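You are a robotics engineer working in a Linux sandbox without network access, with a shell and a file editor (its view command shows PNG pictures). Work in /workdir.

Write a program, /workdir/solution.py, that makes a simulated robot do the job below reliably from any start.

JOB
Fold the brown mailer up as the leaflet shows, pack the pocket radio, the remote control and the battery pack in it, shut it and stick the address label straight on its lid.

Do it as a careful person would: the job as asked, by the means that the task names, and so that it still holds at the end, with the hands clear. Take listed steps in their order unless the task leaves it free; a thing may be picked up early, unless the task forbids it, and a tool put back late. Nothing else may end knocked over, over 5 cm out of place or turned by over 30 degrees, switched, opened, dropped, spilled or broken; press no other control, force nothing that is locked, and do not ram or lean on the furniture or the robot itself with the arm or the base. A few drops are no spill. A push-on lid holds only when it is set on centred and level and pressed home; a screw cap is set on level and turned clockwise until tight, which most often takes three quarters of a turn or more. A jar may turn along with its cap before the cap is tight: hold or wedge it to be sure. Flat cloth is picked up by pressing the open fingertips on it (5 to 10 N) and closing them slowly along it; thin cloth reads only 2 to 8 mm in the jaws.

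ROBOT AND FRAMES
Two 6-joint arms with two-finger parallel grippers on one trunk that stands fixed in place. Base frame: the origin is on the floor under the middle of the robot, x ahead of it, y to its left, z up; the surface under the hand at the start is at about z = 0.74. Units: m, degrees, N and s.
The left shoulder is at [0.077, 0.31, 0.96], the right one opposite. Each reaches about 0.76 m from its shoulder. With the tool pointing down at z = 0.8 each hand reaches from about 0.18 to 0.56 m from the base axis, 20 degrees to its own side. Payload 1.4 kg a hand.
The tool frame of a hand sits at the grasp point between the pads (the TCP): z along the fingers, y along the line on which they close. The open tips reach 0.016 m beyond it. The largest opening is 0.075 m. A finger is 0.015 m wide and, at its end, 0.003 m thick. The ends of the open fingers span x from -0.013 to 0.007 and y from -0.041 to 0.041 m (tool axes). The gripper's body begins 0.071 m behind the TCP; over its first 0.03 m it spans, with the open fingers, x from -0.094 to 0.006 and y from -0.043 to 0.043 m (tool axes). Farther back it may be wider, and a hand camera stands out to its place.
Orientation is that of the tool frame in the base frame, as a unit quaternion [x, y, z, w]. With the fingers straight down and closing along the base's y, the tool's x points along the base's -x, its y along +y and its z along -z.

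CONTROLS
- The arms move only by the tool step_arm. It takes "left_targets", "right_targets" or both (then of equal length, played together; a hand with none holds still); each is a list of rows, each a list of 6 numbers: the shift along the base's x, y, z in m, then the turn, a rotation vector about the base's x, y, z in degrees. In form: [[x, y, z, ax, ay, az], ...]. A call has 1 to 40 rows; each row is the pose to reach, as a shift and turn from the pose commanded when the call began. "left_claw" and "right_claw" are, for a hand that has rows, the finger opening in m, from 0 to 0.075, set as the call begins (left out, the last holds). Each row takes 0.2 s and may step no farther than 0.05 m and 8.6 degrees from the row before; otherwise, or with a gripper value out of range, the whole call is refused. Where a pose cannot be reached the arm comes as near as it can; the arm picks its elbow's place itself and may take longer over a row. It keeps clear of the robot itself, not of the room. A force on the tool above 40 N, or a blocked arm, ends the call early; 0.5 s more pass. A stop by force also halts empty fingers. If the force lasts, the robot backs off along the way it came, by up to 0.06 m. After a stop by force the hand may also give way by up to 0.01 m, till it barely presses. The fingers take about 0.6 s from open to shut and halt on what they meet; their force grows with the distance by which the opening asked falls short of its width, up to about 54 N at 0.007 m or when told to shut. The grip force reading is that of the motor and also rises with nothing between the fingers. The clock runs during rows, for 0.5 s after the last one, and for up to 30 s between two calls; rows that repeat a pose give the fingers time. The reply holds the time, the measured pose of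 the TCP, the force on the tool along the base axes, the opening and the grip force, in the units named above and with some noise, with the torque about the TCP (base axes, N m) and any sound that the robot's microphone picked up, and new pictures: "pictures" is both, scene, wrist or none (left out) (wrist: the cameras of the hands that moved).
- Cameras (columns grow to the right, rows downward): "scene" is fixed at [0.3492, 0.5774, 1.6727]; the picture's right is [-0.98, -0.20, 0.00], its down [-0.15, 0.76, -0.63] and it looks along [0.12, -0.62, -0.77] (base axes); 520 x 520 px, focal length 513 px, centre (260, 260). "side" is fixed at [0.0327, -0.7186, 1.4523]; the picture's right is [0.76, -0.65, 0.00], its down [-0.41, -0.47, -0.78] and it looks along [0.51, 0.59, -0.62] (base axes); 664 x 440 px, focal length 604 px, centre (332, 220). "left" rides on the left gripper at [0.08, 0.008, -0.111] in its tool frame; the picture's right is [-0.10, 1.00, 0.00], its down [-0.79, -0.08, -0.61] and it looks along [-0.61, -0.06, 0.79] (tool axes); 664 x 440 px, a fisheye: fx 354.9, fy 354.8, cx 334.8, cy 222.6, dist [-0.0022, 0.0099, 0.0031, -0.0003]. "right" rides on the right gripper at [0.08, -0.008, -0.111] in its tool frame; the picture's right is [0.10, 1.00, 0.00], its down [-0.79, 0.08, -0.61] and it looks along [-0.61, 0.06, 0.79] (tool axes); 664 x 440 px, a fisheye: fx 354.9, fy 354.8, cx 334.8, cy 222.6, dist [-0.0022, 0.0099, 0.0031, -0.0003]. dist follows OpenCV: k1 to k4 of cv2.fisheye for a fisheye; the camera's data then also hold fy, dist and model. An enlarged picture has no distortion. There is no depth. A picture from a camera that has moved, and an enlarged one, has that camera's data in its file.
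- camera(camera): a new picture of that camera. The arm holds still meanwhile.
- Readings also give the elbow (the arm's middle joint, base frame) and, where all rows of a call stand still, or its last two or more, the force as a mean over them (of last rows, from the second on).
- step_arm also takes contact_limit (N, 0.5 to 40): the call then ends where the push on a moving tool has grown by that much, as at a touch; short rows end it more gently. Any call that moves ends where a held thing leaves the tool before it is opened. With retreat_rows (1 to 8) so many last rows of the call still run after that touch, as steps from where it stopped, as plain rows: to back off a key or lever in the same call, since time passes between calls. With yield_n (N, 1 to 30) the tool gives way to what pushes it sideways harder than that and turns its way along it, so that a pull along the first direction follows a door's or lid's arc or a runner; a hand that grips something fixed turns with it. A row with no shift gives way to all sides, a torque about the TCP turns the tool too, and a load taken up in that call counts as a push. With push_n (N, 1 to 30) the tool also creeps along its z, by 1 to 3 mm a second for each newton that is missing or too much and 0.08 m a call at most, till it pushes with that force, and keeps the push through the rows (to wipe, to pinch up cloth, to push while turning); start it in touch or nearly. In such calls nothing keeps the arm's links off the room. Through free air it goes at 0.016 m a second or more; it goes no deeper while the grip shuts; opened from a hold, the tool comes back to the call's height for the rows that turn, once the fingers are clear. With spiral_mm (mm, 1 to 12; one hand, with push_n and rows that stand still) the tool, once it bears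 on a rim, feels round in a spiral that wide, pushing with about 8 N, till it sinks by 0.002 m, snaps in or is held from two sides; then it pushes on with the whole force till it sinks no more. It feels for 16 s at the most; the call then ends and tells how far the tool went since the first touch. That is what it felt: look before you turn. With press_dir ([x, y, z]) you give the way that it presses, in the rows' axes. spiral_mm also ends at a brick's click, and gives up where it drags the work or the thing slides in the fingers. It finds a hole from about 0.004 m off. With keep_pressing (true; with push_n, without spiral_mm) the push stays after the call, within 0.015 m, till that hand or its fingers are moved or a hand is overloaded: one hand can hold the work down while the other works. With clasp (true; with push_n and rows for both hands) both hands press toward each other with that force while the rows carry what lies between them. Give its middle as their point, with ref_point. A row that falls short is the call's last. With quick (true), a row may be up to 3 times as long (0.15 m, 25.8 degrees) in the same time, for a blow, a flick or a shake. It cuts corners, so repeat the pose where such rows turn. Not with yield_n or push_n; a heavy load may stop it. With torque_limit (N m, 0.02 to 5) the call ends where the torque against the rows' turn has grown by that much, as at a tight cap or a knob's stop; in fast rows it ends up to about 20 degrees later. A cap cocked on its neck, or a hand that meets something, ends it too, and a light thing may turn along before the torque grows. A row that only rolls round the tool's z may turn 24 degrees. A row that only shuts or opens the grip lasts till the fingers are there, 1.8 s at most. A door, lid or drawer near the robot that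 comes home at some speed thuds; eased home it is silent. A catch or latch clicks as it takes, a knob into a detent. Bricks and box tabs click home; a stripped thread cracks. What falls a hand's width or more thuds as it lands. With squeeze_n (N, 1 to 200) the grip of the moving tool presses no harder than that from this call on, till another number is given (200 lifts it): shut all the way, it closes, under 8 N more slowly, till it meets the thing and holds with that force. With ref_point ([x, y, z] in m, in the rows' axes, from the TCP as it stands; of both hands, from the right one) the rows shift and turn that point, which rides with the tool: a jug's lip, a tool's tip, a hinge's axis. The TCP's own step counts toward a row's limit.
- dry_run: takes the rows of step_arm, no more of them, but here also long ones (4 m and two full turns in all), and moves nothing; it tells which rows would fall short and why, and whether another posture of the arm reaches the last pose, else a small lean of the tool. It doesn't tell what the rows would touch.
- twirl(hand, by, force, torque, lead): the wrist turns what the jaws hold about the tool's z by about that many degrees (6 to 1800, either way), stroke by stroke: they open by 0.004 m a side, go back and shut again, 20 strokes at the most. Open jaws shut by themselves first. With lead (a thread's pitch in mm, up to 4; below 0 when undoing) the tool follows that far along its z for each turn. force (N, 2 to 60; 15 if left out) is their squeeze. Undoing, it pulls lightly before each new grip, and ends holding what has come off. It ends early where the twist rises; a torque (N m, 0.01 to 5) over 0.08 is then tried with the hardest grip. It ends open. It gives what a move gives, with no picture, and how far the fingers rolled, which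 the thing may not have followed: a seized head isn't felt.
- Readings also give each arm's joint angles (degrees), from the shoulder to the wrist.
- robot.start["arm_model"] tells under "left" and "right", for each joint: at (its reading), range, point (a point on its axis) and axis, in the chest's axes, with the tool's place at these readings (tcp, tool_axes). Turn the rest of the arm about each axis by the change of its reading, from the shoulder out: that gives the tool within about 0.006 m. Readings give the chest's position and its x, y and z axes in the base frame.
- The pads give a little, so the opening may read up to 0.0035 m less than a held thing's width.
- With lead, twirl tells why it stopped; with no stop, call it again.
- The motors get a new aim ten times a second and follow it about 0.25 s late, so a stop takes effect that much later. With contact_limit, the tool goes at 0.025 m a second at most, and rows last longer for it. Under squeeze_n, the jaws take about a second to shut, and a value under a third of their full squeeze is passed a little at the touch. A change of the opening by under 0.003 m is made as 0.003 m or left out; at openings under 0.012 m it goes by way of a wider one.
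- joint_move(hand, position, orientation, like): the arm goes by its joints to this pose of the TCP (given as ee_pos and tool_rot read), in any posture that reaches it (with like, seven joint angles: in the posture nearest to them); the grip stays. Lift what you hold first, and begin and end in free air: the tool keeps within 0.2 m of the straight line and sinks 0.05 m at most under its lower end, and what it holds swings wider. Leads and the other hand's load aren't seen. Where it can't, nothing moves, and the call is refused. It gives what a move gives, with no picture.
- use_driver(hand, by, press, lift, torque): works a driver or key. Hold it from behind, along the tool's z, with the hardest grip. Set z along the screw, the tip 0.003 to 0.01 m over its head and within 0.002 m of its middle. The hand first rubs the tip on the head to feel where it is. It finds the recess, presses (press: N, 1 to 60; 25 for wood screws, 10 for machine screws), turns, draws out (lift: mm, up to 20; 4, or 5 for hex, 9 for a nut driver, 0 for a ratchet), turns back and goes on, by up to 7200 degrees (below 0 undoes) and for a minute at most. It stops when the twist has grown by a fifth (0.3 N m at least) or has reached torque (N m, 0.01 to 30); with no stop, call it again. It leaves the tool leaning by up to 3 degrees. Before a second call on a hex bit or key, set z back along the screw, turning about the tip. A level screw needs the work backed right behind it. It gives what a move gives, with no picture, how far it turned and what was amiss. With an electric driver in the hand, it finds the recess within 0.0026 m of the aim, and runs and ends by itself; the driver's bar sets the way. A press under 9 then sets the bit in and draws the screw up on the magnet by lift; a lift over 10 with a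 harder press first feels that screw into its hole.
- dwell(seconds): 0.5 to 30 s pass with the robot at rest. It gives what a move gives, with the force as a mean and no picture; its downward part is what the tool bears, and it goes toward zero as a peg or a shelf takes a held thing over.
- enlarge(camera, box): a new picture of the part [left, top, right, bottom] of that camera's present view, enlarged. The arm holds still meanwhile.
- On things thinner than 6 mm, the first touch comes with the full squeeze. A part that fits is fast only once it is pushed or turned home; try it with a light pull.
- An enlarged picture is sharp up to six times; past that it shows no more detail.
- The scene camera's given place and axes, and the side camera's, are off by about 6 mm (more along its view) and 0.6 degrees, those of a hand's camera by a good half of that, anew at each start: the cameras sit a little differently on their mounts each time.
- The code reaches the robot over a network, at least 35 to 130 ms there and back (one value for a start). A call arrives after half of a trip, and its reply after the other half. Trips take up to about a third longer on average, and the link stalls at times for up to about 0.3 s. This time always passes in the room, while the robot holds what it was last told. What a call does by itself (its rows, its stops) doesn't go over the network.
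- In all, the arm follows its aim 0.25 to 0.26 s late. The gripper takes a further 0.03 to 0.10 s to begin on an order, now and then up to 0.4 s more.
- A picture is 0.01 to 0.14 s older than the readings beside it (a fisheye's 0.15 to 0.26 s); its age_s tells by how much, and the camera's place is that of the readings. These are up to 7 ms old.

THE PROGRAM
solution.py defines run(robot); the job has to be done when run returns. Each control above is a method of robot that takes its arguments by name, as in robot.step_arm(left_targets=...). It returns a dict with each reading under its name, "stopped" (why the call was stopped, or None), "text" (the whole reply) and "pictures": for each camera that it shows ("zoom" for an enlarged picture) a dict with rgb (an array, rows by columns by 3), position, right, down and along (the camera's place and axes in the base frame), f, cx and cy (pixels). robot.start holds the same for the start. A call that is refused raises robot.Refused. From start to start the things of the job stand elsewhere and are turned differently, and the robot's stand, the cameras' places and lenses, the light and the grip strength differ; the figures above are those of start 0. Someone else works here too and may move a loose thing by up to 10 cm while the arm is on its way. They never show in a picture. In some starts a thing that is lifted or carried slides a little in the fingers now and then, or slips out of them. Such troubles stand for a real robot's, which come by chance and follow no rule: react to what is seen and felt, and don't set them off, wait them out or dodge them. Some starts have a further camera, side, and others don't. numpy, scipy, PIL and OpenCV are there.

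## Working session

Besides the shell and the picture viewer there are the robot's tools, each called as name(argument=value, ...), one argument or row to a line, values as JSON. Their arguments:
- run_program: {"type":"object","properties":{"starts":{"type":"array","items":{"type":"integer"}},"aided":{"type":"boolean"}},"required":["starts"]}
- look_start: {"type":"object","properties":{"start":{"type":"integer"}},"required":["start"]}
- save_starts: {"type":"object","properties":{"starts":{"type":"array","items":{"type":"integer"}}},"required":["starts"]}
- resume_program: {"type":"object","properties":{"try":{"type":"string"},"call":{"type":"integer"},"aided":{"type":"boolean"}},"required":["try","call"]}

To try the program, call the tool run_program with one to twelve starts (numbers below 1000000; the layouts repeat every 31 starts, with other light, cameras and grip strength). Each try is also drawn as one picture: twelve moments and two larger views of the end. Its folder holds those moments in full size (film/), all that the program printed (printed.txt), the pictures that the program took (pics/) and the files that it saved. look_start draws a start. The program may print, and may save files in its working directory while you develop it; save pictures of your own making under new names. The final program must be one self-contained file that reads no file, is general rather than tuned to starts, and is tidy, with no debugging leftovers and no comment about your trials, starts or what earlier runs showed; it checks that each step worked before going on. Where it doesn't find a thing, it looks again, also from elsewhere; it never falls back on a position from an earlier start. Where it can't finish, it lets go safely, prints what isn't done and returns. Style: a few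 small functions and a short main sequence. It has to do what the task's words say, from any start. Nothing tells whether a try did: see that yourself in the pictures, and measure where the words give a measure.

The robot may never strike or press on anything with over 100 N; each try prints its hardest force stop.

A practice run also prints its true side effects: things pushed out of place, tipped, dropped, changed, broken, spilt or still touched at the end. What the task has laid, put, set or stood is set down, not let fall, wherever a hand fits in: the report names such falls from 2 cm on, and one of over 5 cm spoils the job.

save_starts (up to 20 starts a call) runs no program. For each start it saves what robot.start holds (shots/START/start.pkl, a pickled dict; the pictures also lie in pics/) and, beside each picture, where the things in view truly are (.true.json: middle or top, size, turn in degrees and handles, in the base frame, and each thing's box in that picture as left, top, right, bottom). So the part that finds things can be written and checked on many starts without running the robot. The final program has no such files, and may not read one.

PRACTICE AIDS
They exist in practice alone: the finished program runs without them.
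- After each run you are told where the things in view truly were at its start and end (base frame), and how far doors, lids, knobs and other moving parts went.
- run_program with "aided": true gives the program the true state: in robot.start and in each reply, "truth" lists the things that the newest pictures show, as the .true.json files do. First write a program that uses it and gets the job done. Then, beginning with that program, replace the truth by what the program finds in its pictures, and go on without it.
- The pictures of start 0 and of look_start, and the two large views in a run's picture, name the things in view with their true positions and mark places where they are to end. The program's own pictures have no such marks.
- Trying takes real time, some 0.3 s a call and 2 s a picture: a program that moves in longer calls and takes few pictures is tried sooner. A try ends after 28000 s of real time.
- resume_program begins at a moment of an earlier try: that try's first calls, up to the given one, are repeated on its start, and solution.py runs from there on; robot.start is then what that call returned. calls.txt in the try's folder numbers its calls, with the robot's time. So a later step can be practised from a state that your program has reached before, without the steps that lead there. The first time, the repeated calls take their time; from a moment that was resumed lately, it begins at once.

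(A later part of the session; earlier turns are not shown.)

```bash
cd /workdir && cat src/p3_survey.py src/p4_job.py
```

```text
# ---------------------------------------------------------------- calibration

STAGE = Place(370, -45, -90)
SEEN_TIPS = np.array([[4, -39.2, -1], [4, 39.2, -1]])    # ends of the open fingers as a camera shows them
ARM_SPREAD = np.r_[.8, 1.2, 1.2, 3, 2, 2, [2] * 3, [.3] * 3, 10, 7, 4, .4, .3, .5]


def survey_poses(side):
    """Poses over the table that vary every joint; both hands can take them at once."""
    return [STAGE.aim((side * x, y, z), tool) for x, y, z, tool in (
        (130, -30, 190, closing_x(side, 15, -5)),
        (110, 30, 130, closing_x(side, 50, -10)),
        (115, 70, 125, closing_y(side, -12, -32)),
        (120, -60, 125, closing_y(side, -10, -15)),
        (125, 20, 135, closing_y(side, 38, -15)),
        (120, -10, 125, closing_x(side, 20, -35)),
        (130, -20, 140, closing_x(side, 8, 12)))]


def fingertip_pixels(views):
    """Where the open fingers end in a hand's pictures: the top of what is dark in all of them."""
    light, (tip, R) = np.exp(np.max([view.light for view in views], 0)), views[-1].arm.pose(views[-1].q)
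    ends = []
    for u, v in views[-1].project(tip + SEEN_TIPS @ R.T).astype(int):
        patch = light[v - 25:v + 25, u - 25:u + 25]
        dark = patch < (np.median(patch[:8]) + np.percentile(patch[-12:], 10)) / 2
        labels = cv2.connectedComponents(dark.astype(np.uint8))[1]
        rows, columns = np.nonzero(labels == np.bincount(labels[-1], dark[-1]).argmax())
        top = rows < rows.min() + 8
        ends.append((columns[top].mean() + u - 24.5, rows[top].mean() + v - 24.5))
    return np.array(ends)


def adjust_arms(arms, mailer, views):
    """Find the arms' errors that make all views of the flat mailer agree; returns the worst misfit."""
    last = {view.arm: view for view in views}
    ends = {arm: fingertip_pixels([view for view in views if view.arm is arm]) for arm in arms}

    def misfits(values):
        for arm, part in zip(arms, values[3:].reshape(2, -1)):
            arm.offset, arm.mounting, arm.shift, sag = np.split(part, [6, 12, 15])
            arm.sag = SAG + np.r_[0, sag, 0, 0]
        mailer.put(*values[:3])
        for view in views:
            view.locate()
        return [misfit(view, mailer, mailer.state, view.found) for view in views]

    def residual(values):
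        errors = [.3 * errors for errors in misfits(values)]
        for arm in arms:
            tip, R = arm.pose(last[arm].q)
            errors.append(2 * (last[arm].project(tip + SEEN_TIPS @ R.T) - ends[arm]).ravel())
        return np.concatenate(errors)

    values = mean = np.r_[mailer.place.pose, np.zeros(2 * len(ARM_SPREAD))]
    for scale in (30, 10, 5, 3, 2):
        values = solve(residual, values, mean, np.r_[40, 40, 10, ARM_SPREAD, ARM_SPREAD], scale)[0]
    worst = max(np.median(abs(errors)) for errors in misfits(values))
    for arm in arms:
        arm.aim = Aim(*arm.pose(), np.zeros(6))
    return worst


def calibrate(robot, mailer, views):
    """Match each view with the flat mailer, first roughly and then by the arms' improved model."""
    for least in (2, 4, 5):
        good = []
        for view in views:
            view.locate()
            view.hide_arms()
            if least == 2:
                search(mailer, [view], (150, -550), (850, 450), range(-160, -19, 5), 5)
            if fit(mailer, [view], {}, (12, 3), (40, 30, 22, 16, 10, 6, 4, 3)) > .7 and view.found[0].sum() > 50:
                good.append(view)
        if min(sum(view.arm is arm for view in good) for arm in robot.arms) < least:
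            raise Trouble("the flat mailer was not seen well")
        worst = adjust_arms(robot.arms, mailer, good)
    if worst > 2.5:
        raise Trouble("the views of the mailer do not agree")


def table_edge(views):
    """The x at which the dark floor gives way to the table."""
    xs = np.arange(150, 430, 3.)
    grid = np.stack(np.meshgrid(xs, np.arange(-500, 500, 10), [TABLE]), -1)[:, :, 0]
    total = count = 0
    for view in views:
        pixels = view.project(grid)
        seen = sample(view.clear * ((view.tint("brown") < .7) | (view.light < 4.2)), pixels)
        total, count = total + (seen * np.clip(sample(view.light, pixels), 4, 4.6)).sum(0), count + seen.sum(0)
    light = (total + 4) / (count + 1)
    return xs[2 + np.argmax(light[4:] - light[:-4])]


# ---------------------------------------------------------------- the job's state

class Job(Robot):
    """The robot with what it knows of the mailer and the other things."""

    def __init__(self, link):
        super().__init__(link)
        self.mailer = Sheet("brown", mailer_panels(), 1.35, 2.7)
        self.fold = self.mailer.state
        keys = {place: (None, (0, 0), (1, 0), np.add(rectangle(7, 7), place))
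                for place in product(np.linspace(-52, 23, 7), (-10, 0, 10))}
        self.items = {"remote control": Sheet("keys", keys, 16), "pocket radio": Sheet.plain("red", 90, 54, 8, 16),
                      "battery pack": Sheet.plain("blue", 52, 30, 8, 12)}
        self.label = Sheet.plain("white", 100, 91, 75)
        self.edge = None

    @property
    def box(self):
        return self.mailer.place

    def tip(self, arm, at=(0, 0, 0)):
        """Where a point of a tool is in the mailer's frame."""
        return self.box.local(arm.point(at))

    def expect(self, name, angle, doubt=12):
        self.fold[name], self.mailer.doubt[name] = angle, doubt

    def look(self, *arms):
        """Correct the mailer's place and its folds by what these hands' cameras show."""
        views, before = [View(self, arm) for arm in arms or self.arms], dict(self.fold)
        folds = {name: max(doubt, 2) for name, doubt in self.mailer.doubt.items() if name in self.mailer.panels}
        results = []
        for shift, turn, more in ((5, 2, 1), (20, 6, 1.5), (50, 15, 1.5)):
            self.fold.update(before)
            spread = {"x": shift, "y": shift, "yaw": turn} | {name: more * doubt for name, doubt in folds.items()}
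            results.append((fit(self.mailer, views, spread), dict(self.fold)))
            if results[-1][0] > .8:
                break
        match, state = max(results, key=lambda result: result[0])
        self.fold.update(state if match > .5 else before)
        if match <= .5:
            raise Trouble("the mailer does not look as it should")

    def lookout(self, arm):
        """A place beside and above the mailer from which a hand sees it."""
        return self.box.aim((arm.side * 190, -35, 150), pointing(arm.side, 35, 12, -X))

    def step_back(self, *arms, claw=None):
        self.travel({arm: self.lookout(arm) for arm in arms}, claw=claw)

    def let_go(self, arm, opening, up=80):
        self.go(arm, arm.aim.slack(), claw=opening, rest=2)
        self.go(arm, arm.aim.shifted(up * Z))

    def press(self, goals, force):
        """Come down slowly with shut fingers, each on its aim, and bear on what they meet."""
        self.move({arm: [aim.shifted(15 * Z)] for arm, aim in goals.items()}, claw=0)
        self.move({arm: [aim.shifted(-2 * Z)] for arm, aim in goals.items()}, step=5)
        self.move({arm: [Aim(vec(*aim.tip[:2], arm.point()[2]), aim.axes, vec(0, 0, -force, 0, 0, 0))]
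                   for arm, aim in goals.items()})


def viewpoint(target, tool, distance):
    """Aim from which a hand's camera sees a point of the base frame above its fingers."""
    return Aim(target - tool @ (vec(80, 0, -126) + distance * vec(-.42, 0, .91)), tool, np.zeros(6))


def find(job, arm, things, spots):
    """Look from one spot after another until each of the things is seen."""
    missing, views = dict(things), []
    for spot in spots:
        outward = Place(0, 0, np.degrees(np.arctan2(*(spot - arm.shoulder[:2])[::-1])) / 2 - 90).axes
        aims = [viewpoint(vec(*spot, TABLE + 40), outward @ closing_x(1, 0, pitch), 290) for pitch in (0, -10, -20, -30)]
        job.travel({arm: next((aim for aim in aims if arm.margin(aim) > 12), aims[-1])}, claw=75)
        views.append(View(job, arm))
        for name, thing in list(missing.items()):
            low, high = spot - (200, 260), spot + (200, 260)
            if (search(thing, views[-1:], low, high, range(-170, 10, 4), 2) > .45
                    and fit(thing, views[-1:], {"x": 3, "y": 3, "yaw": 4}, (.5, .1), (5, 4, 3)) > .55):
                del missing[name]
        if not missing:
            return
    raise Trouble("not found: " + ", ".join(missing))


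def spots(arm):
    """Points that cover an arm's side of the table."""
    return [vec(x, -arm.side * y) for x, y in ((400, 300), (510, 280), (330, 340), (480, 430), (480, 160), (350, 480), (330, 160))]


def survey(job):
    """Look at the flat mailer from many poses to learn where the hands truly are; find all things."""
    views = []
    for aims in zip(survey_poses(-1), survey_poses(1)):
        job.travel(dict(zip(job.arms, aims)), claw=75, rest=1)
        views += [View(job, arm) for arm in job.arms]
    calibrate(job, job.mailer, views)
    job.edge = table_edge(views)
    find(job, job.left, job.items, spots(job.left))
    find(job, job.right, {"address label": job.label}, spots(job.right))


def neighbours(job):
    """Points round the things that lie beside the mailer."""
    feeder = Sheet.plain("", 124, 150, 0)
    feeder.put(*job.label.place.base((0, 25, 0))[:2], job.label.state["yaw"])
    return np.concatenate([thing.posed(thing.state)[0][:, :2] for thing in (feeder, *job.items.values())])


def roomy_y(job, x, yaw, wish):
    """The y nearest the wish at which the mailer lies well clear of its neighbours."""
    others = neighbours(job)

    def merit(y):
        points = job.mailer.posed(job.fold | {"x": x, "y": y, "yaw": yaw})[0]
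        points = points[points[:, 2] < TABLE + 25, :2]
        return min(25, np.linalg.norm(points[:, None] - others, axis=2).min()) - abs(y - wish) / 10

    return max(job.fold["y"] + np.arange(-60, 61, 10), key=merit)
```

```bash
cd /workdir && cat src/p5_walls.py src/p9_main.py dv/base.py dv/cal.py dev.py lay.py
```

```text
# ---------------------------------------------------------------- front and back wall

WALL = 67.5
FRONT, BACK = vec(0, -54, 1.3), vec(0, 54, 1.3)


def ray(angle):
    """Direction from the front hinge along a wall that is folded up by that angle."""
    return vec(0, -cos(angle), sin(angle))


def drag_flat(job, goal):
    """Slide the flat mailer to a place under the shut fingers of both hands."""
    start = job.box.pose
    if (abs(goal - start) < (8, 12, 4)).all():
        return
    across = spin(2, -(start[2] + goal[2]) / 2 - 90) @ X
    places = [Place(*pose) for pose in np.linspace(start, goal, 9)]
    paths = {}
    for arm in job.arms:
        points = [place.base(vec(0, -5, 3) + arm.side * 92 * across) for place in places]
        tools = [STAGE.axes @ pointing(arm.side, slant, 45, -X) for slant in (20, 30, 40, 50)]
        paths[arm] = max(([Aim(point, tool, np.zeros(6)) for point in points] for tool in tools),
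                         key=lambda path: min(20, arm.margin(*path, path[0].shifted(110 * Z), path[-1].shifted(110 * Z))))
    job.travel({arm: path[0].shifted(110 * Z) for arm, path in paths.items()}, claw=0)
    job.press({arm: path[0] for arm, path in paths.items()}, 6)
    job.both(lambda arm: [aim._replace(load=arm.aim.load) for aim in paths[arm]], step=9, rest=1)
    job.both(lambda arm: [arm.aim.slack(), arm.aim.shifted(110 * Z)])
    job.mailer.put(*goal)


def lay_out(job):
    """Bring the flat mailer square before the robot, with its front wall on the table."""
    x = max(job.edge + 135, np.clip(job.fold["x"], 368, 390))
    for _ in range(4):
        job.step_back(*job.arms, claw=75)
        job.look()
        goal = vec(x, roomy_y(job, x, -90, -75), -90)
        if (abs(goal - job.box.pose) < (12, 25, 6)).all():
            return
        drag_flat(job, goal)
    raise Trouble("the mailer would not slide into place")


def pry_front(job, along, pitch):
    """Grip the flat front wall between its hinge and its edge, and roll it up a little."""
    arm, box, inner = job.right, job.box, vec(0, -37.5, 0)

    def aim(point, tilt, at, push=0, torque=0):
        return box.aim(point, closing_y(1, -tilt, pitch), (0, 0, -push), (torque, 0, 0), at)

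    foot = vec(along, -49.5, 0)
    job.travel({arm: aim(foot + 70 * Z, -2, inner)}, claw=75)
    job.go(arm, aim(foot + 16 * Z, -2, inner))
    job.go(arm, aim(foot + 2 * Z, -2, inner), step=5)
    foot[2] = job.tip(arm, inner)[2]
    job.go(arm, aim(foot, -2, inner, 20, .75))
    job.go(arm, aim(foot, -2, .95 * inner, 20, .75), claw=WALL - 14, squeeze=14, rest=4)
    inner = inner * arm.opening / 75
    foot, tilt = job.tip(arm, inner), -2
    for end in (10, 36):
        if arm.opening > WALL - 10:
            job.go(arm, *[aim(foot, t, inner, 20, -.2 * (t > -2)) for t in np.arange(tilt, end + 1, 2)], step=4)
            tilt = end
    job.go(arm, aim(foot, tilt, inner), claw=75, rest=2)
    job.go(arm, aim(foot + (0, -10, 25), tilt, inner), aim(foot + (0, -10, 70), tilt / 3, inner))


def pinch_front(job, along, pitch):
    """Close on the edge of the slanting front wall and follow it up; returns the radius of the pinch."""
    arm, box, start, lean = job.right, job.box, min(job.fold["front"], 60), 15
    depth = (WALL * sin(start) - 4.7 + 6 * sin(pitch)) / cos(lean)

    def span(angle):
        return max(3, depth * cos(angle + lean) / sin(angle + lean) + 3)

    def aim(angle, opening, gap=0):
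        edge = FRONT + along * X + WALL * ray(angle)
        return box.aim(edge - depth * ray(90 - lean) + (opening / 2 - gap) * ray(180 - lean),
                       closing_y(1, lean, pitch), (0, 0, -3 * (angle > start)))

    opening = min(75, span(start) + 18)
    ready, back = aim(start, opening, 9), box.axes @ ray(90 - lean)
    job.travel({arm: ready.shifted(25 * back + 45 * Z)}, claw=opening)
    job.go(arm, ready.shifted(20 * back))
    job.go(arm, ready, step=5)
    job.go(arm, aim(start, span(start)), claw=0, squeeze=25, rest=3)
    if start < 46:
        job.go(arm, *[aim(angle, span(angle)) for angle in np.arange(start + 4, 50, 4)], step=6)
    job.go(arm, *[aim(angle, span(angle)) for angle in np.arange(75, max(49, start), -4)[::-1]],
           claw=0, squeeze=200, step=6, rest=2)
    return min(WALL - 8, (job.tip(arm)[2] - 1.3) / sin(75))


def raise_front(job):
    """Work the front wall up until the right hand holds it deep between its fingers."""
    arm = job.right
    for attempt in range(12):
        along, angle = (60, 45, 70)[attempt % 3], job.fold["front"]
        if angle < 11:
            pry_front(job, along, (-20, -12, -26)[attempt % 3])
            job.expect("front", 12, 8)
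        else:
            radius = pinch_front(job, 60, -20 if angle < 34 else -30)
            if arm.opening > 1 and angle >= 34:
                job.expect("front", 75, 6)
                return
            if arm.opening > 1:
                def aim(angle, roll, *load):
                    return job.box.aim(FRONT + 60 * X + radius * ray(angle), closing_y(1, roll, -20), *load)
                job.go(arm, *[aim(t, 86 - t, (0, 0, -5), (-.25, 0, 0)) for t in (80, 85, 90)], rest=15)
                job.go(arm, *[aim(t, 15) for t in (80, 70, 60, 50)])
            job.expect("front", 44 if arm.opening > 1 else angle)
            job.let_go(arm, 50, 50)
        job.step_back(arm, claw=75)
        job.look()
    raise Trouble("the front wall would not come up")


class Pinch:
    """A hand's hold on the front wall, by which it steadies, tilts or slides the mailer."""

    def __init__(self, job, arm, pitch):
        self.job, self.arm, self.pitch = job, arm, pitch
        self.along, self.radius = job.tip(arm)[0], (job.tip(arm)[2] - 1.3) / sin(job.fold["front"])

    def aim(self, angle, push=0, rest=87):
        return self.job.box.aim(FRONT + self.along * X + self.radius * ray(angle), closing_y(self.arm.side, 90 - angle, self.pitch),
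                                (0, 0, -push), (-.41 * np.radians(angle - rest), 0, 0))

    def slide(self, x, y, yaw, angle, rest=87):
        job = self.job
        job.go(self.arm, self.aim(angle, 0, rest))
        job.mailer.put(x, y, yaw)
        job.go(self.arm, self.aim(angle, 0, rest), step=12, turn=3)
        job.expect("front", angle, 4)
        self.steady(angle, rest)

    def steady(self, angle, rest=87):
        """Bear down, and have the other hand see where the mailer has come to lie."""
        self.job.go(self.arm, self.aim(angle, 10, rest), rest=1)
        self.job.look(self.job.other(self.arm))
        self.along = self.job.tip(self.arm)[0]


def hold_down(job, point):
    """Pin a flat panel to the table with the left hand, which leans out of the right one's way."""
    aim = job.box.aim((*point, 3), pointing(-1, 42, 5, Y))
    job.travel({job.left: aim.shifted(job.box.axes @ (-40, 0, 125))}, claw=0)
    job.go(job.left, aim.shifted(90 * Z))
    job.press({job.left: aim}, 18)


def raise_back(job):
    """Crease the back wall: pin the lid, and carry the base up and over by the front wall."""
    arm, pinch = job.right, Pinch(job, job.right, -30)
    x = max(375, job.edge + 20) - 54
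    pinch.slide(x, roomy_y(job, x, -95, -75), -95, 80, 50)
    hold_down(job, (-50, 155))
    box, pinned, hinge, extra = job.box, job.tip(job.left)[1], BACK + pinch.along * X, 0

    def aim(lift, effort=1):
        wall = np.interp(lift, (0, 10, 50, 90, 145), (82, 86, 102, 106, 114))
        force = effort * ((np.interp(lift, (0, 50, 90, 145), (1, 3, 5.5, 6.5)) + extra) * ray(lift + 90)
                          - np.interp(lift, (5, 20, 50), (0, 6, 9)) * ray(lift))
        lever = pinch.radius * ray(wall)
        return box.aim(hinge + 106 * ray(lift) + lever, closing_y(1, 90 - wall, -30), force, np.cross(force, lever) / 1e3)

    job.go(arm, aim(0, 0), aim(6, 0))
    for low, high in zip((6, 20, 35, 50, 65, 80, 95, 105), (20, 35, 50, 65, 80, 95, 105, 112)):
        job.go(arm, *map(aim, np.linspace(low, high, 4)[1:]))
        hinge[1] = BACK[1] + job.tip(job.left)[1] - pinned
        _, y, z = box.axes.T @ arm.pose()[1][:, 2]
        _, y, z = job.tip(arm) - pinch.radius * ray(np.degrees(np.arctan2(-z, y))) - hinge
        extra = np.clip(extra + .4 * (high - np.degrees(np.arctan2(z, -y))), -4, 8)
        if arm.opening < 1:
            raise Trouble("the front wall slipped from the fingers")
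    job.go(arm, aim(112), rest=15)
    extra = 0
    job.go(arm, *[aim(lift, max(0, lift - 50) / 70) for lift in range(105, 44, -5)])
    job.go(job.left, job.left.aim.slack(), job.left.aim.shifted(50 * Z), job.left.aim.shifted(box.axes @ (-100, -15, 107)),
           job.left.aim.shifted(box.axes @ (-170, -115, 130)))
    x = max(385, job.edge + 75)
    goal = x, roomy_y(job, x, -92, -75), -92
    box = Place(*(box.pose + goal) / 2)
    job.go(arm, *[aim(lift, 0) for lift in range(40, -1, -5)])
    job.mailer.put(*box.pose)
    job.expect("back", 49, 10)
    job.step_back(job.left)
    pinch.slide(*goal, 80, 55)
    if job.fold["back"] < 38:
        raise Trouble("the back wall did not take its crease")


def overbend_front(job):
    """Press the front wall nearly flat on the base, so that it springs back to upright."""
    arm, along, outer = job.right, job.tip(job.right)[0], vec(0, 17, 0)
    hold_down(job, (-55, 28))
    pin = job.left.aim

    def push(angle, effort=1):
        return effort * .41 * np.radians(.42 * angle + 9.3) / .052 * ray(angle + 90)

    def aim(angle, effort=1, more=0):
        point = FRONT + along * X + 52 * ray(angle) + (1.3 + max(0, 15.5 * cos(angle))) * ray(angle - 90)
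        return job.box.aim(point, closing_y(1, 0, -35), push(angle, effort) - more * Z, at=outer)

    def sweep(angles, efforts, **options):
        job.move({arm: list(map(aim, angles, efforts)),
                  job.left: [pin._replace(load=pin.load - np.r_[job.box.axes @ (push(*a) * (.6, .6, 0)), 0, 0, 0])
                             for a in zip(angles, efforts)]}, **options)

    sweep([80], [1], claw={arm: 34}, rest=1)
    sweep(np.linspace(85, 170, 15), np.ones(15), rest=1)
    for more in (5, 10, 14, 18, 22):
        if arm.strain < 32:
            job.go(arm, aim(170, 1, more), rest=3)
    job.go(arm, rest=12)
    angles = np.linspace(165, 76, 16)
    sweep(angles, np.clip((angles - 88) / 77, 0, 1))
    job.move({arm: [arm.aim.shifted(60 * Z)], job.left: [pin.slack(), pin.shifted(90 * Z), pin.shifted(job.box.axes @ (-130, -20, 130))]})
    job.expect("front", 87, 8)
    for side in job.arms:
        job.expect(side.name + " front ear", -45, 15)
    job.step_back(*job.arms, claw=75)
    job.look()
    if job.fold["front"] < 80:
        raise Trouble("the front wall does not stay up")


STEPS = [survey, lay_out, raise_front, raise_back, overbend_front]


import pickle, time
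np.set_printoptions(precision=1, suppress=True, linewidth=170)
class Link:
    def __init__(s, r): s.r=r; s.start=r.start; s.Refused=r.Refused; s.log=[]; s.truth={}; s.last=r.start; s.pics=0
    def __getattr__(s, n):
        def f(**k):
            a=getattr(s.r,n)(**k); s.last=a; s.pics+=len(a.get('pictures') or ())
            s.log.append((n,k,{x:y for x,y in a.items() if x not in('pictures','text')}))
            if a.get('truth'): s.truth={t['name']:t for t in a['truth']}
            return a
        return f
def run(r):
    robot=Robot(Link(r)); mailer=Sheet('brown',mailer_panels(),1.35,2.7); keep=[]
    global adjust_arms,fit
    a0,f0=adjust_arms,fit
    def fit(sheet,views,*a):
        m=f0(sheet,views,*a); v=views[0]; print(v.arm.name[0],'%.2f'%m,v.found[0].sum(),v.nudge,sheet.place.pose,v.arm.inverse(*v.arm.told)-v.q-v.arm.lead)
        keep.append(dict(arm=v.arm.name,lens=v.lens,q=v.q,qc=v.arm.inverse(*v.arm.told),lead=v.arm.lead,read=v.arm.read,other=robot.other(v.arm).q,found=v.found,state=dict(sheet.state),nudge=v.nudge,m=m)); return m
    def adjust_arms(*a):
        w=a0(*a); print('worst',w); return w
    t=time.time()
    try: survey(robot,mailer)
    except Trouble as e: print(e)
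    pickle.dump(keep,open('views.pkl','wb'))
    for a in robot.arms: print(a.offset,a.mounting,a.shift,a.sag)
    print(mailer.place.pose,time.time()-t,time.process_time())
import pickle,glob,sys,time
for f in sorted(glob.glob('/workdir/src/p*.py')): exec(compile(open(f).read(),f,'exec'))
from lay import truth
np.set_printoptions(precision=2,suppress=True,linewidth=170)
class Still:
    def __init__(s,n): s.start=pickle.load(open(f'/workdir/shots/{n}/start.pkl','rb'))
def start(n):
    r=Robot(Still(n)); return r,[View(r,a,r.link.start['pictures'][a.name]) for a in r.arms]
def tile(ims,cols,fn='v/a.png',sc=1):
    ims=[cv2.resize(i,None,fx=sc,fy=sc,interpolation=cv2.INTER_AREA) for i in ims]; ims+=[ims[0]*0]*(-len(ims)%cols)
    cv2.imwrite(fn,np.vstack([np.hstack(ims[i:i+cols]) for i in range(0,len(ims),cols)])[...,::-1])
def saved(run,n):
    r,_=start(n); K=pickle.load(open(f'runs/{run}_start{n}/views.pkl','rb')); V=[]
    for k in K[:14]:
        a=getattr(r,k['arm']); a.q,a.read,a.opening=k['q'],k['read'],75; r.other(a).q=k['other']; v=View(r,a,k['lens']); v.k=k; V.append(v)
    return r,V,Sheet('brown',mailer_panels(),1.35,2.7)
import json,glob,pickle,numpy as np
def truth(n):
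    D={}
    for f in glob.glob(f'/workdir/shots/{n}/pics/*.true.json'):
        d=json.load(open(f))
        for t in (d if isinstance(d,list) else d['things']): D[t['name']]=t
    return D
if __name__=='__main__':
  for n in range(31):
    D=truth(n)
    g=lambda k:('%3.0f,%4.0f,%4.0f'%(D[k]['centre'][0]*1e3,D[k]['centre'][1]*1e3,D[k]['yaw'])) if k in D else '      ?      '
    print('%2d'%n,'M',g('brown mailer'),'ra',g('pocket radio'),'re',g('remote control'),'ba',g('battery pack'),'la',g('address label'))
```

```bash
cd /workdir && cat exp/s2.py
```

```text
UP=np.array([0,0,1.])
class Wall:
    def __init__(s,b,h,hinge,out,L,pitch,sy,K=.41):
        s.b,s.h,s.L,s.pitch,s.sy,s.K=b,h,L,pitch,sy,K; s.out=np.array([*out,0.]); s.ax=np.cross(s.out,UP); s.c=np.array([*hinge,1.3]); s.o='left' if h=='right' else 'right'
    def d(s,t): return s.out*cd(t)+UP*sd(t)
    def n(s,t): return s.out*sd(t)-UP*cd(t)
    def M(s,t): return s.K*np.radians(.42*t+9.3)
    def H(s,rho,pitch=None): R=rv(s.ax*rho)@frame((0,0,-1),s.out*s.sy)@rv([0,s.pitch if pitch is None else pitch,0]); return dict(z=R[:,2],y=R[:,1])
    def rise(s,th,u=15,end=75):
        b,h,L,c,d,n=s.b,s.h,s.L,s.c,s.d,s.n; W=b.W
        ov=(L*sd(th)+1.3-6-6*abs(sd(s.pitch)))/cd(u); w=lambda t:max(3,ov/np.tan(np.radians(t+u))+3)
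        P=lambda t,g,w_:W(c+L*d(t)-d(90-u)*ov-n(90-u)*(w_/2-g),F=(0,0,-3*(t>th)),**s.H(-u))
        w0=min(75,w(th)+18); p,Q,F=P(th,9,w0); bk=b.M@d(90-u)
        b.go(**{h:[(p+bk*.025+[0,0,.03],Q,F),(p+bk*.02,Q,F)],h+'_claw':w0/1e3}); b.go(**{h:[(p,Q,F)]},step=.005)
        r=b.go(**{h:[P(th,0,w(th))],h+'_claw':0},squeeze_n=25,hold=3)
        r=b.go(**{h:[P(t,0,w(t)) for t in np.arange(th+4,50,4)]},step=.006); print('rise',r[h+'_opening'],np.round(tip(b,h)),angles(b,h))
        r=b.go(**{h:[P(t,0,w(t)) for t in np.arange(52,end+1,4)],h+'_claw':0},squeeze_n=200,step=.006,hold=2); print('  ',r[h+'_opening'],np.round(tip(b,h)),angles(b,h))
        s.r=min(L-8,(tip(b,h)[2]-1.3)/sd(end))
    def push(s,t0,top=170,rr=52,pitch=None,w=34,k0=1):
        b,h,L,c,d,n,o=s.b,s.h,s.L,s.c,s.d,s.n,s.o; W=b.W; f=(0,s.sy*w/2,0)
        push=lambda t:-n(t)*s.M(t)/(rr/1e3)
        O=lambda t,rho,k=1:W(c+rr*d(t)+n(t)*(1.3+max(0,(L-rr)*sd(90+rho-t))),f=f,F=push(t)*k,**s.H(rho,pitch))
        p,Q,F=b.aim[o]; A=lambda t,k=1:(p,Q,F+np.r_[b.M@(-push(t)*k*[1,1,0]*.6),0,0,0])
        r=b.go(**{h:[O(t0,0)],o:[A(t0)],h+'_claw':w/1e3},hold=1); print('open',np.round(tip(b,h,f)),angles(b,h))
        for T in (np.arange(t0+5,121,6),np.arange(122,top+1,6)):
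            r=b.go(**{h:[O(t,0) for t in T],o:[A(t) for t in T]},hold=1); print(T[-1],np.round(tip(b,h,f)),np.round(tip(b,o)),np.round(r[h+'_ft_force']),angles(b,h))
        T=np.linspace(top,76,16); k=lambda t:max(0,(t-88)/(top-88))
        r=b.go(**{h:[O(t,0,k(t)) for t in T],o:[A(t,k(t)) for t in T]})
        b.go(**{h:[W(c+rr*d(76)+UP*50,f=f,**s.H(0,pitch))]}); print('rest',angles(b,h))
def unhold(b,h,dz=.06):
    p,Q,F=b.aim[h]; b.go(**{h:[(p,Q,F*0),(p+[0,0,dz],Q,F*0)]})
def grab_front(b,h,X=45,th=81,to=88,r=32,pitch=-35,N=6):
    s=-1 if h=='left' else 1; w=Wall(b,h,(s*X,-54),(0,-1),67.5,pitch,s); W=b.W
    P=lambda t,r,F=0:W(w.c+r*w.d(t),F=(0,0,-F),**w.H(t-90))
    b.go(**{h:[P(th,105),P(th,r)],h+'_claw':.035},step=.02); b.go(**{h:[P(th,r)],h+'_claw':0},squeeze_n=200,hold=3)
    r_=b.go(**{h:[P(to,r,N)]},hold=1); print('grab',r_[h+'_opening'],np.round(tip(b,h)),angles(b,h)); return w
def front_ear(b,h,th,e0,gaps,z=34,pitch=-35):
    s=-1 if h=='left' else 1; w=Wall(b,h,(s*95,-54),(0,-1),67.5,pitch,s); W=b.W; H=w.H(th-90); X=np.array([s,0,0.]); I=-w.n(th)
    def P(x,y,op,z=z): return W(w.c+w.d(th)*z+X*x+I*y,f=(0,-s*op/2,0),**H)
    arc=lambda e:(30*cd(e)+13*sd(e),30*sd(e)-9*cd(e))
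    b.go(**{h:[P(*arc(e0-30),60,100),P(*arc(e0-30),60)],h+'_claw':.06})
    b.go(**{h:[P(*arc(e),60) for e in np.arange(e0-15,121,15)]+[P(-16,30,60)]},step=.012); print('ear',np.round(tip(b,h)),angles(b,h))
    for g in gaps:
        r=b.go(**{h:[P(-16,g-2,g)],h+'_claw':g/1e3},hold=3,squeeze_n=25); print(' ',g,r[h+'_opening'],angles(b,h))
        b.go(**{h:[P(-16,30,60),P(16,34,60)],h+'_claw':.06},step=.012,hold=1); print('  rest',angles(b,h))
        if g!=gaps[-1]: b.go(**{h:[P(-16,30,60)]},step=.012)
    b.go(**{h:[P(16,34,60,100)]})
def ear_push(b,h,sy,th,e0,e1,z=34,pitch=-35,rr=30):
    s=-1 if h=='left' else 1; w=Wall(b,h,(s*95,sy*54),(0,sy),67.5,pitch,-s*sy); W=b.W; H=w.H(th-90); X=np.array([s,0,0.]); I=-w.n(th)
    arc=lambda e:(rr*cd(e)+13*sd(e),rr*sd(e)-9*cd(e))
    P=lambda e,z=z,F=0:W(w.c+w.d(th)*z+X*arc(e)[0]+I*arc(e)[1],F=F*(I*cd(e)-X*sd(e)),**H)
    b.go(**{h:[P(e0-30,100),P(e0-30)],h+'_claw':0})
    b.go(**{h:[P(e,F=2) for e in np.linspace(e0-15,e1,12)]},step=.012,hold=1); print('ear',np.round(tip(b,h)),angles(b,h))
    b.go(**{h:[P(e) for e in np.linspace(e1,65,6)]+[P(60,100)]},step=.012); print('  rest',angles(b,h))
def side_wall(b,h,pitch=-20,Y=0,rr=43,lift=50,sq=8):
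    s=-1 if h=='left' else 1; o='left' if h=='right' else 'right'; W=b.W
    def H(lean): R=rv([0,s*lean,0])@frame((0,0,-1),(-1,0,0))@rv([0,pitch,0]); return dict(z=R[:,2],y=R[:,1])
    def P(x,z,lean,w=0,F=(0,0)): return W((s*x,Y,z),f=(0,s*w/2,0),F=(s*F[0],0,F[1]),**H(lean))
    d=lambda t:np.array([cd(t),sd(t)]); n=lambda t:np.array([sd(t),-cd(t)])
    pt=lambda a,be:np.array([98.3,1.3])+68*d(a)+6.8*d(a+be/2)+rr*d(a+be)+n(a+be)*2
    p,Q,F=b.aim[o]; b.go(**{o:[(p+[0,0,lift/1e3],Q,F*0)],h:[P(275,110,20),P(265,40,40)],h+'_claw':0})
    b.go(**{h:[P(245,14,40),P(218,14,40)]},step=.015); print('under',np.round(tip(b,h)),angles(b,h))
    b.go(**{o:[(p,Q,F*0),(p,Q,F)],h:[P(*pt(10,0),40),P(*pt(20,4),40)]},step=.01); print('hook',np.round(tip(b,h)),angles(b,h))
    b.go(**{h:[P(*pt(a,be),40-a/6,F=-1.5*n(a+be)) for a,be in ((30,8),(40,12),(50,17),(60,22),(70,28),(80,35),(88,45))]},step=.015); print('up',np.round(tip(b,h)),angles(b,h))
    b.go(**{h:[P(*pt(88,45),25,70,F=-1.5*n(133))],h+'_claw':.07},step=.012,hold=1)
    b.go(**{h:[P(*pt(90,be),25,70,F=-2*n(80+be)) for be in (55,65,75,85,95,105)]},step=.012); print('over',np.round(tip(b,h,(0,s*35,0))),angles(b,h))
    for B in ((110,120,130),(140,150,160),(170,180,180)):
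        way=[]
        for be in B:
            x,z=pt(90,be); lean=min(25,.35*(180-be)); way.append(P(x,z,lean,(99.6-x)/cd(lean),F=(0,-3)))
        r=b.go(**{h:way,h+'_claw':0},squeeze_n=sq,step=.006,hold=2); print(B[-1],r[h+'_opening'],np.round(tip(b,h)),angles(b,h))
    r=b.go(**{h:way[-1:],h+'_claw':0},squeeze_n=40,hold=4); print('sq',r[h+'_opening'],np.round(tip(b,h)),angles(b,h))
    b.go(**{h:[P(95,pt(90,180)[1],0)],h+'_claw':.04},hold=2); b.go(**{h:[P(95,110,0)]}); print('rest',angles(b,h))
def allang(b,tag=''):
    D={}
    for c in ('side','scene'):
        for t in zoom(b,c,b.P(0,40,40),.2).get('truth',[]):
            if 'now' in t and abs(t['now'])>1.5: D[''.join(w[:1] if w in('left','right') else w[:2] for w in t['name'].split()[2:])]=round(t['now'])
            elif t['name']=='brown mailer': D['M']=(*map(int,np.round(b.M.T@(t['centre']-b.c)*1e3)),t['yaw'],t['tilt'])
    print(tag,' '.join(f'{k}={v}' for k,v in D.items()))
def back_ear(b,h,th,top=143,rr=37,z=27,wait=8):
    s=-1 if h=='left' else 1; d=np.array([0,cd(th),sd(th)]); I=np.array([0,-sd(th),cd(th)]); X=np.array([s,0,0.])
    def P(e,off=6,r=rr,F=0,up=0):
        be=np.interp(e,[0,40,80,110,140],[175,165,135,118,108]); n=I*cd(e)-X*sd(e)
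        return b.W(np.array([s*95,54,1.3+up])+d*z+(X*cd(e)+I*sd(e))*r-n*off,z=tilt(55,90+s*(be-90)),y=(-1,0,0),F=F*n)
    b.go(**{h:[P(0,20,110,up=60),P(0,20,85,up=10),P(0,20)],h+'_claw':0}); print('behind',np.round(tip(b,h)),angles(b,h))
    b.go(**{h:[P(e,F=2.5) for e in range(0,81,10)]},step=.012); print('ear',np.round(tip(b,h)),angles(b,h))
    b.go(**{h:[P(e,4,F=4) for e in np.linspace(90,top,6)]},step=.012,hold=wait); print('ear',np.round(tip(b,h)),angles(b,h)); allang(b)
    b.go(**{h:[P(e) for e in np.linspace(top,65,6)]+[P(60,20,60,up=30)]},step=.012); allang(b,'rest')
def sw(b,cam,side):
    r=b.r.enlarge(camera=cam,box=[60,20,600,400]); D={t['name'][13:]:t['now'] for t in r.get('truth',[]) if 'now' in t}
    A=[D.get(k) for k in (side+' outer wall',side+' wall top',side+' inner wall',side+' front ear',side+' back ear','front wall','back wall')]
    if None in A[:3]: return A
    o,t,i=np.cumsum(A[:3]); return A,round(98.3+68*cd(o)+6.8*cd(t)+69.3*cd(i),1).item(),round(1.3+68*sd(o)+6.8*sd(t)+69.3*sd(i),1).item()
def side_wall(b,h,pitch=-25,Y=0,rr=43,lift=60,sq=8):
    s=-1 if h=='left' else 1; o='left' if h=='right' else 'right'; W=b.W
    def H(lean): R=rv([0,s*lean,0])@frame((0,0,-1),(-1,0,0))@rv([0,pitch,0]); return dict(z=R[:,2],y=R[:,1])
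    def P(x,z,lean,w=0,F=(0,0)): return W((s*x,Y,z),f=(0,s*w/2,0),F=(s*F[0],0,F[1]),**H(lean))
    d=lambda t:np.array([cd(t),sd(t)]); n=lambda t:np.array([sd(t),-cd(t)])
    pt=lambda a,be:np.array([98.3,1.3])+68*d(a)+6.8*d(a+be/2)+rr*d(a+be)+n(a+be)*2
    p,Q,F=b.aim[o]; b.go(**{o:[(p+[0,0,lift/1e3],Q,F*0)],h:[P(275,110,30),P(275,50,45)],h+'_claw':0}); allang(b,'lifted')
    b.go(**{h:[P(250,28,45),P(212,28,45)]},step=.015); print('under',np.round(tip(b,h)),*sw(b,h,h))
    b.go(**{o:[(p,Q,F*0),(p,Q,F)],h:[P(*pt(14,0),45),P(*pt(20,4),42)]},step=.01); print('hook',np.round(tip(b,h)),*sw(b,h,h))
    b.go(**{h:[P(*pt(a,be),40-a/6,F=-1.5*n(a+be)) for a,be in ((30,8),(40,12),(50,17),(60,22),(70,28),(80,35),(88,45))]},step=.015); print('up',np.round(tip(b,h)),*sw(b,h,h))
    b.go(**{h:[P(*pt(88,45),25,70,F=-1.5*n(133))],h+'_claw':.07},step=.012,hold=1)
    b.go(**{h:[P(*pt(90,be),25,70,F=-2*n(80+be)) for be in (55,65,75,85,95,105)]},step=.012); print('over',np.round(tip(b,h,(0,s*35,0))),*sw(b,h,h))
    for B in ((110,120,130),(140,150,160),(170,180,180)):
        way=[]
        for be in B:
            x,z=pt(90,be); lean=min(25,.35*(180-be)); way.append(P(x,z,lean,(99.6-x)/cd(lean),F=(0,-3)))
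        r=b.go(**{h:way,h+'_claw':0},squeeze_n=sq,step=.006,hold=2); print(B[-1],r[h+'_opening'],np.round(tip(b,h)),*sw(b,h,h))
    return P
def side_wall(b,h,G,pitch=-28,Y=-15,lift=55,sq=8):
    s=-1 if h=='left' else 1; o='left' if h=='right' else 'right'; W=b.W
    def H(lean): R=rv([0,s*lean,0])@frame((0,0,-1),(-1,0,0))@rv([0,pitch,0]); return dict(z=R[:,2],y=R[:,1])
    def P(x,z,lean,w=0,F=(0,0),Y=Y): return W((s*x,Y,z),f=(0,s*w/2,0),F=(s*F[0],0,F[1]),**H(lean))
    show=lambda tag,w=0:print(tag,b.last[h+'_opening'],np.round(tip(b,h,(0,s*w/2,0))),*sw(b,h,h))
    p,Q,F=G(74,8); b.go(**{o:[(p,Q,F*0),(p+[0,0,lift/1e3],Q,F*0)],h:[P(275,110,30),P(270,50,50,Y=-32)],h+'_claw':0})
    b.go(**{h:[P(250,25,50,Y=-32),P(215,18,50,Y=-32)]},step=.015); show('under')
    b.go(**{o:[(p,Q,F*0),(p,Q,F)],h:[P(213,32,50,Y=-25),P(205,55,50)]},step=.01); show('hook')
    b.go(**{h:[P(182,85,50),P(140,92,50,F=(-1.5,0))]},step=.015); show('65')
    b.go(**{h:[P(102,92,50,F=(-2,0))]},step=.012); show('90')
    b.go(**{h:[P(102,92,50,70,F=(-2,0))],o:[G(90,10)],h+'_claw':.07},step=.012,hold=1); show('open',70)
    b.go(**{h:[P(101,38,50,-70,F=(-4,0))]},step=.012); show('in',70)
    b.go(**{h:[P(101,35,l,-70,F=(-2,-2)) for l in (40,30,20)]},step=.012); show('turn',70)
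    r=b.go(**{h:[P(101,z,l,-w,F=(0,-3)) for z,l,w in ((34,15,55),(32,10,40),(30,5,25),(28,0,10))],h+'_claw':0},squeeze_n=sq,step=.005,hold=3); show('shut')
    return P
def SP(b,h,pitch=-28,Y=-15):
    s=-1 if h=='left' else 1
    def P(x,z,lean,w=0,F=(0,0),Y=Y):
        R=rv([0,s*lean,0])@frame((0,0,-1),(-1,0,0))@rv([0,pitch,0]); return b.W((s*x,Y,z),f=(0,s*w/2,0),F=(s*F[0],0,F[1]),z=R[:,2],y=R[:,1])
    return P,lambda tag,w=0:print(tag,b.last[h+'_opening'],np.round(tip(b,h,(0,s*w/2,0))),*sw(b,h,h))
def outer_up(b,h,G,lift=50):
    o='left' if h=='right' else 'right'; P,show=SP(b,h)
    p,Q,F=G(83,8); b.go(**{o:[(p,Q,F*0),(p+[0,0,lift/1e3],Q,F*0)],h:[P(275,120,30),P(270,55,50,Y=-25)],h+'_claw':0})
    b.go(**{h:[P(250,27,50,Y=-25),P(215,20,50,Y=-25)]},step=.015); show('under')
    b.go(**{o:[(p,Q,F*0),(p,Q,F)],h:[P(213,32,50,Y=-20),P(205,55,50)]},step=.01)
    b.go(**{h:[P(182,85,50),P(140,92,50,F=(-1.5,0)),P(100,85,50,F=(-2,0))]},step=.015,hold=12); show('90')
    b.go(**{h:[P(140,90,50),P(190,70,50),P(235,110,45),P(220,170,35)]},step=.02); show('rest')
def holder(b,h,X,r=30,pitch=-35):
    s=-1 if h=='left' else 1; w=Wall(b,h,(X,-54),(0,-1),67.5,pitch,s)
    return lambda t,F:b.W(w.c+r*w.d(t),F=(0,0,-F),T=w.ax*w.K*np.radians(t-87),**w.H(t-90))
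def letgo(b,h,up=.08,w=.03):
    p,Q,F=b.aim[h]; b.go(**{h:[(p,Q,F*0)],h+'_claw':w},hold=2); b.go(**{h:[(p+[0,0,up],Q,F*0)]})
def ear_holder(b,h,a=33,hh=38):
    s=-1 if h=='left' else 1
    def E(th,F=0,out=0,X=97):
        d=np.array([0,cd(th),sd(th)]); I=np.array([0,-sd(th),cd(th)]); R=frame((0,0,-1),(-1,0,0))@rv([0,39-th,0])
        return b.W(np.array([s*X,54,1.3])+d*hh+I*a-R[:,2]*out,z=R[:,2],y=R[:,1],F=(0,0,-F))
    return E
def roll(b,h,mid=None,sq=8):
    P,show=SP(b,h)
    b.go(**{h:[P(235,165,35),P(250,100,45),P(240,55,50),P(195,50,50),P(180,85,50)],h+'_claw':0})
    b.go(**{h:[P(140,95,50,F=(-1.5,0)),P(102,105,50,F=(-2,0))]},step=.012); show('90')
    b.go(**{h:[P(102,105,50,70,F=(-2,0))],h+'_claw':.07},**(mid or {}),step=.012,hold=1); show('open',70)
    def A(be,F=2):
        x,z=92+45*cd(90+be),70+45*sd(90+be); l=np.interp(be,[50,90,120,150,180],[50,35,22,10,0]); x=min(x,89); w=min(70,(100-x)/cd(l)); return P(x,z,l,w,F=(-F*cd(be),-F*sd(be)-1))
    b.go(**{h:[P(80,104,50,70,F=(-2,0)),A(55)]},step=.012); show('in',70)
    b.go(**{h:[A(70),A(85),A(100)],h+'_claw':.06},step=.012); show('turn',60)
    for B in ((110,120,130),(140,150,160),(170,180,180)):
        r=b.go(**{h:[A(x,0) for x in B],h+'_claw':0},squeeze_n=sq,step=.006,hold=2); show(B[-1])
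    return P,show
```

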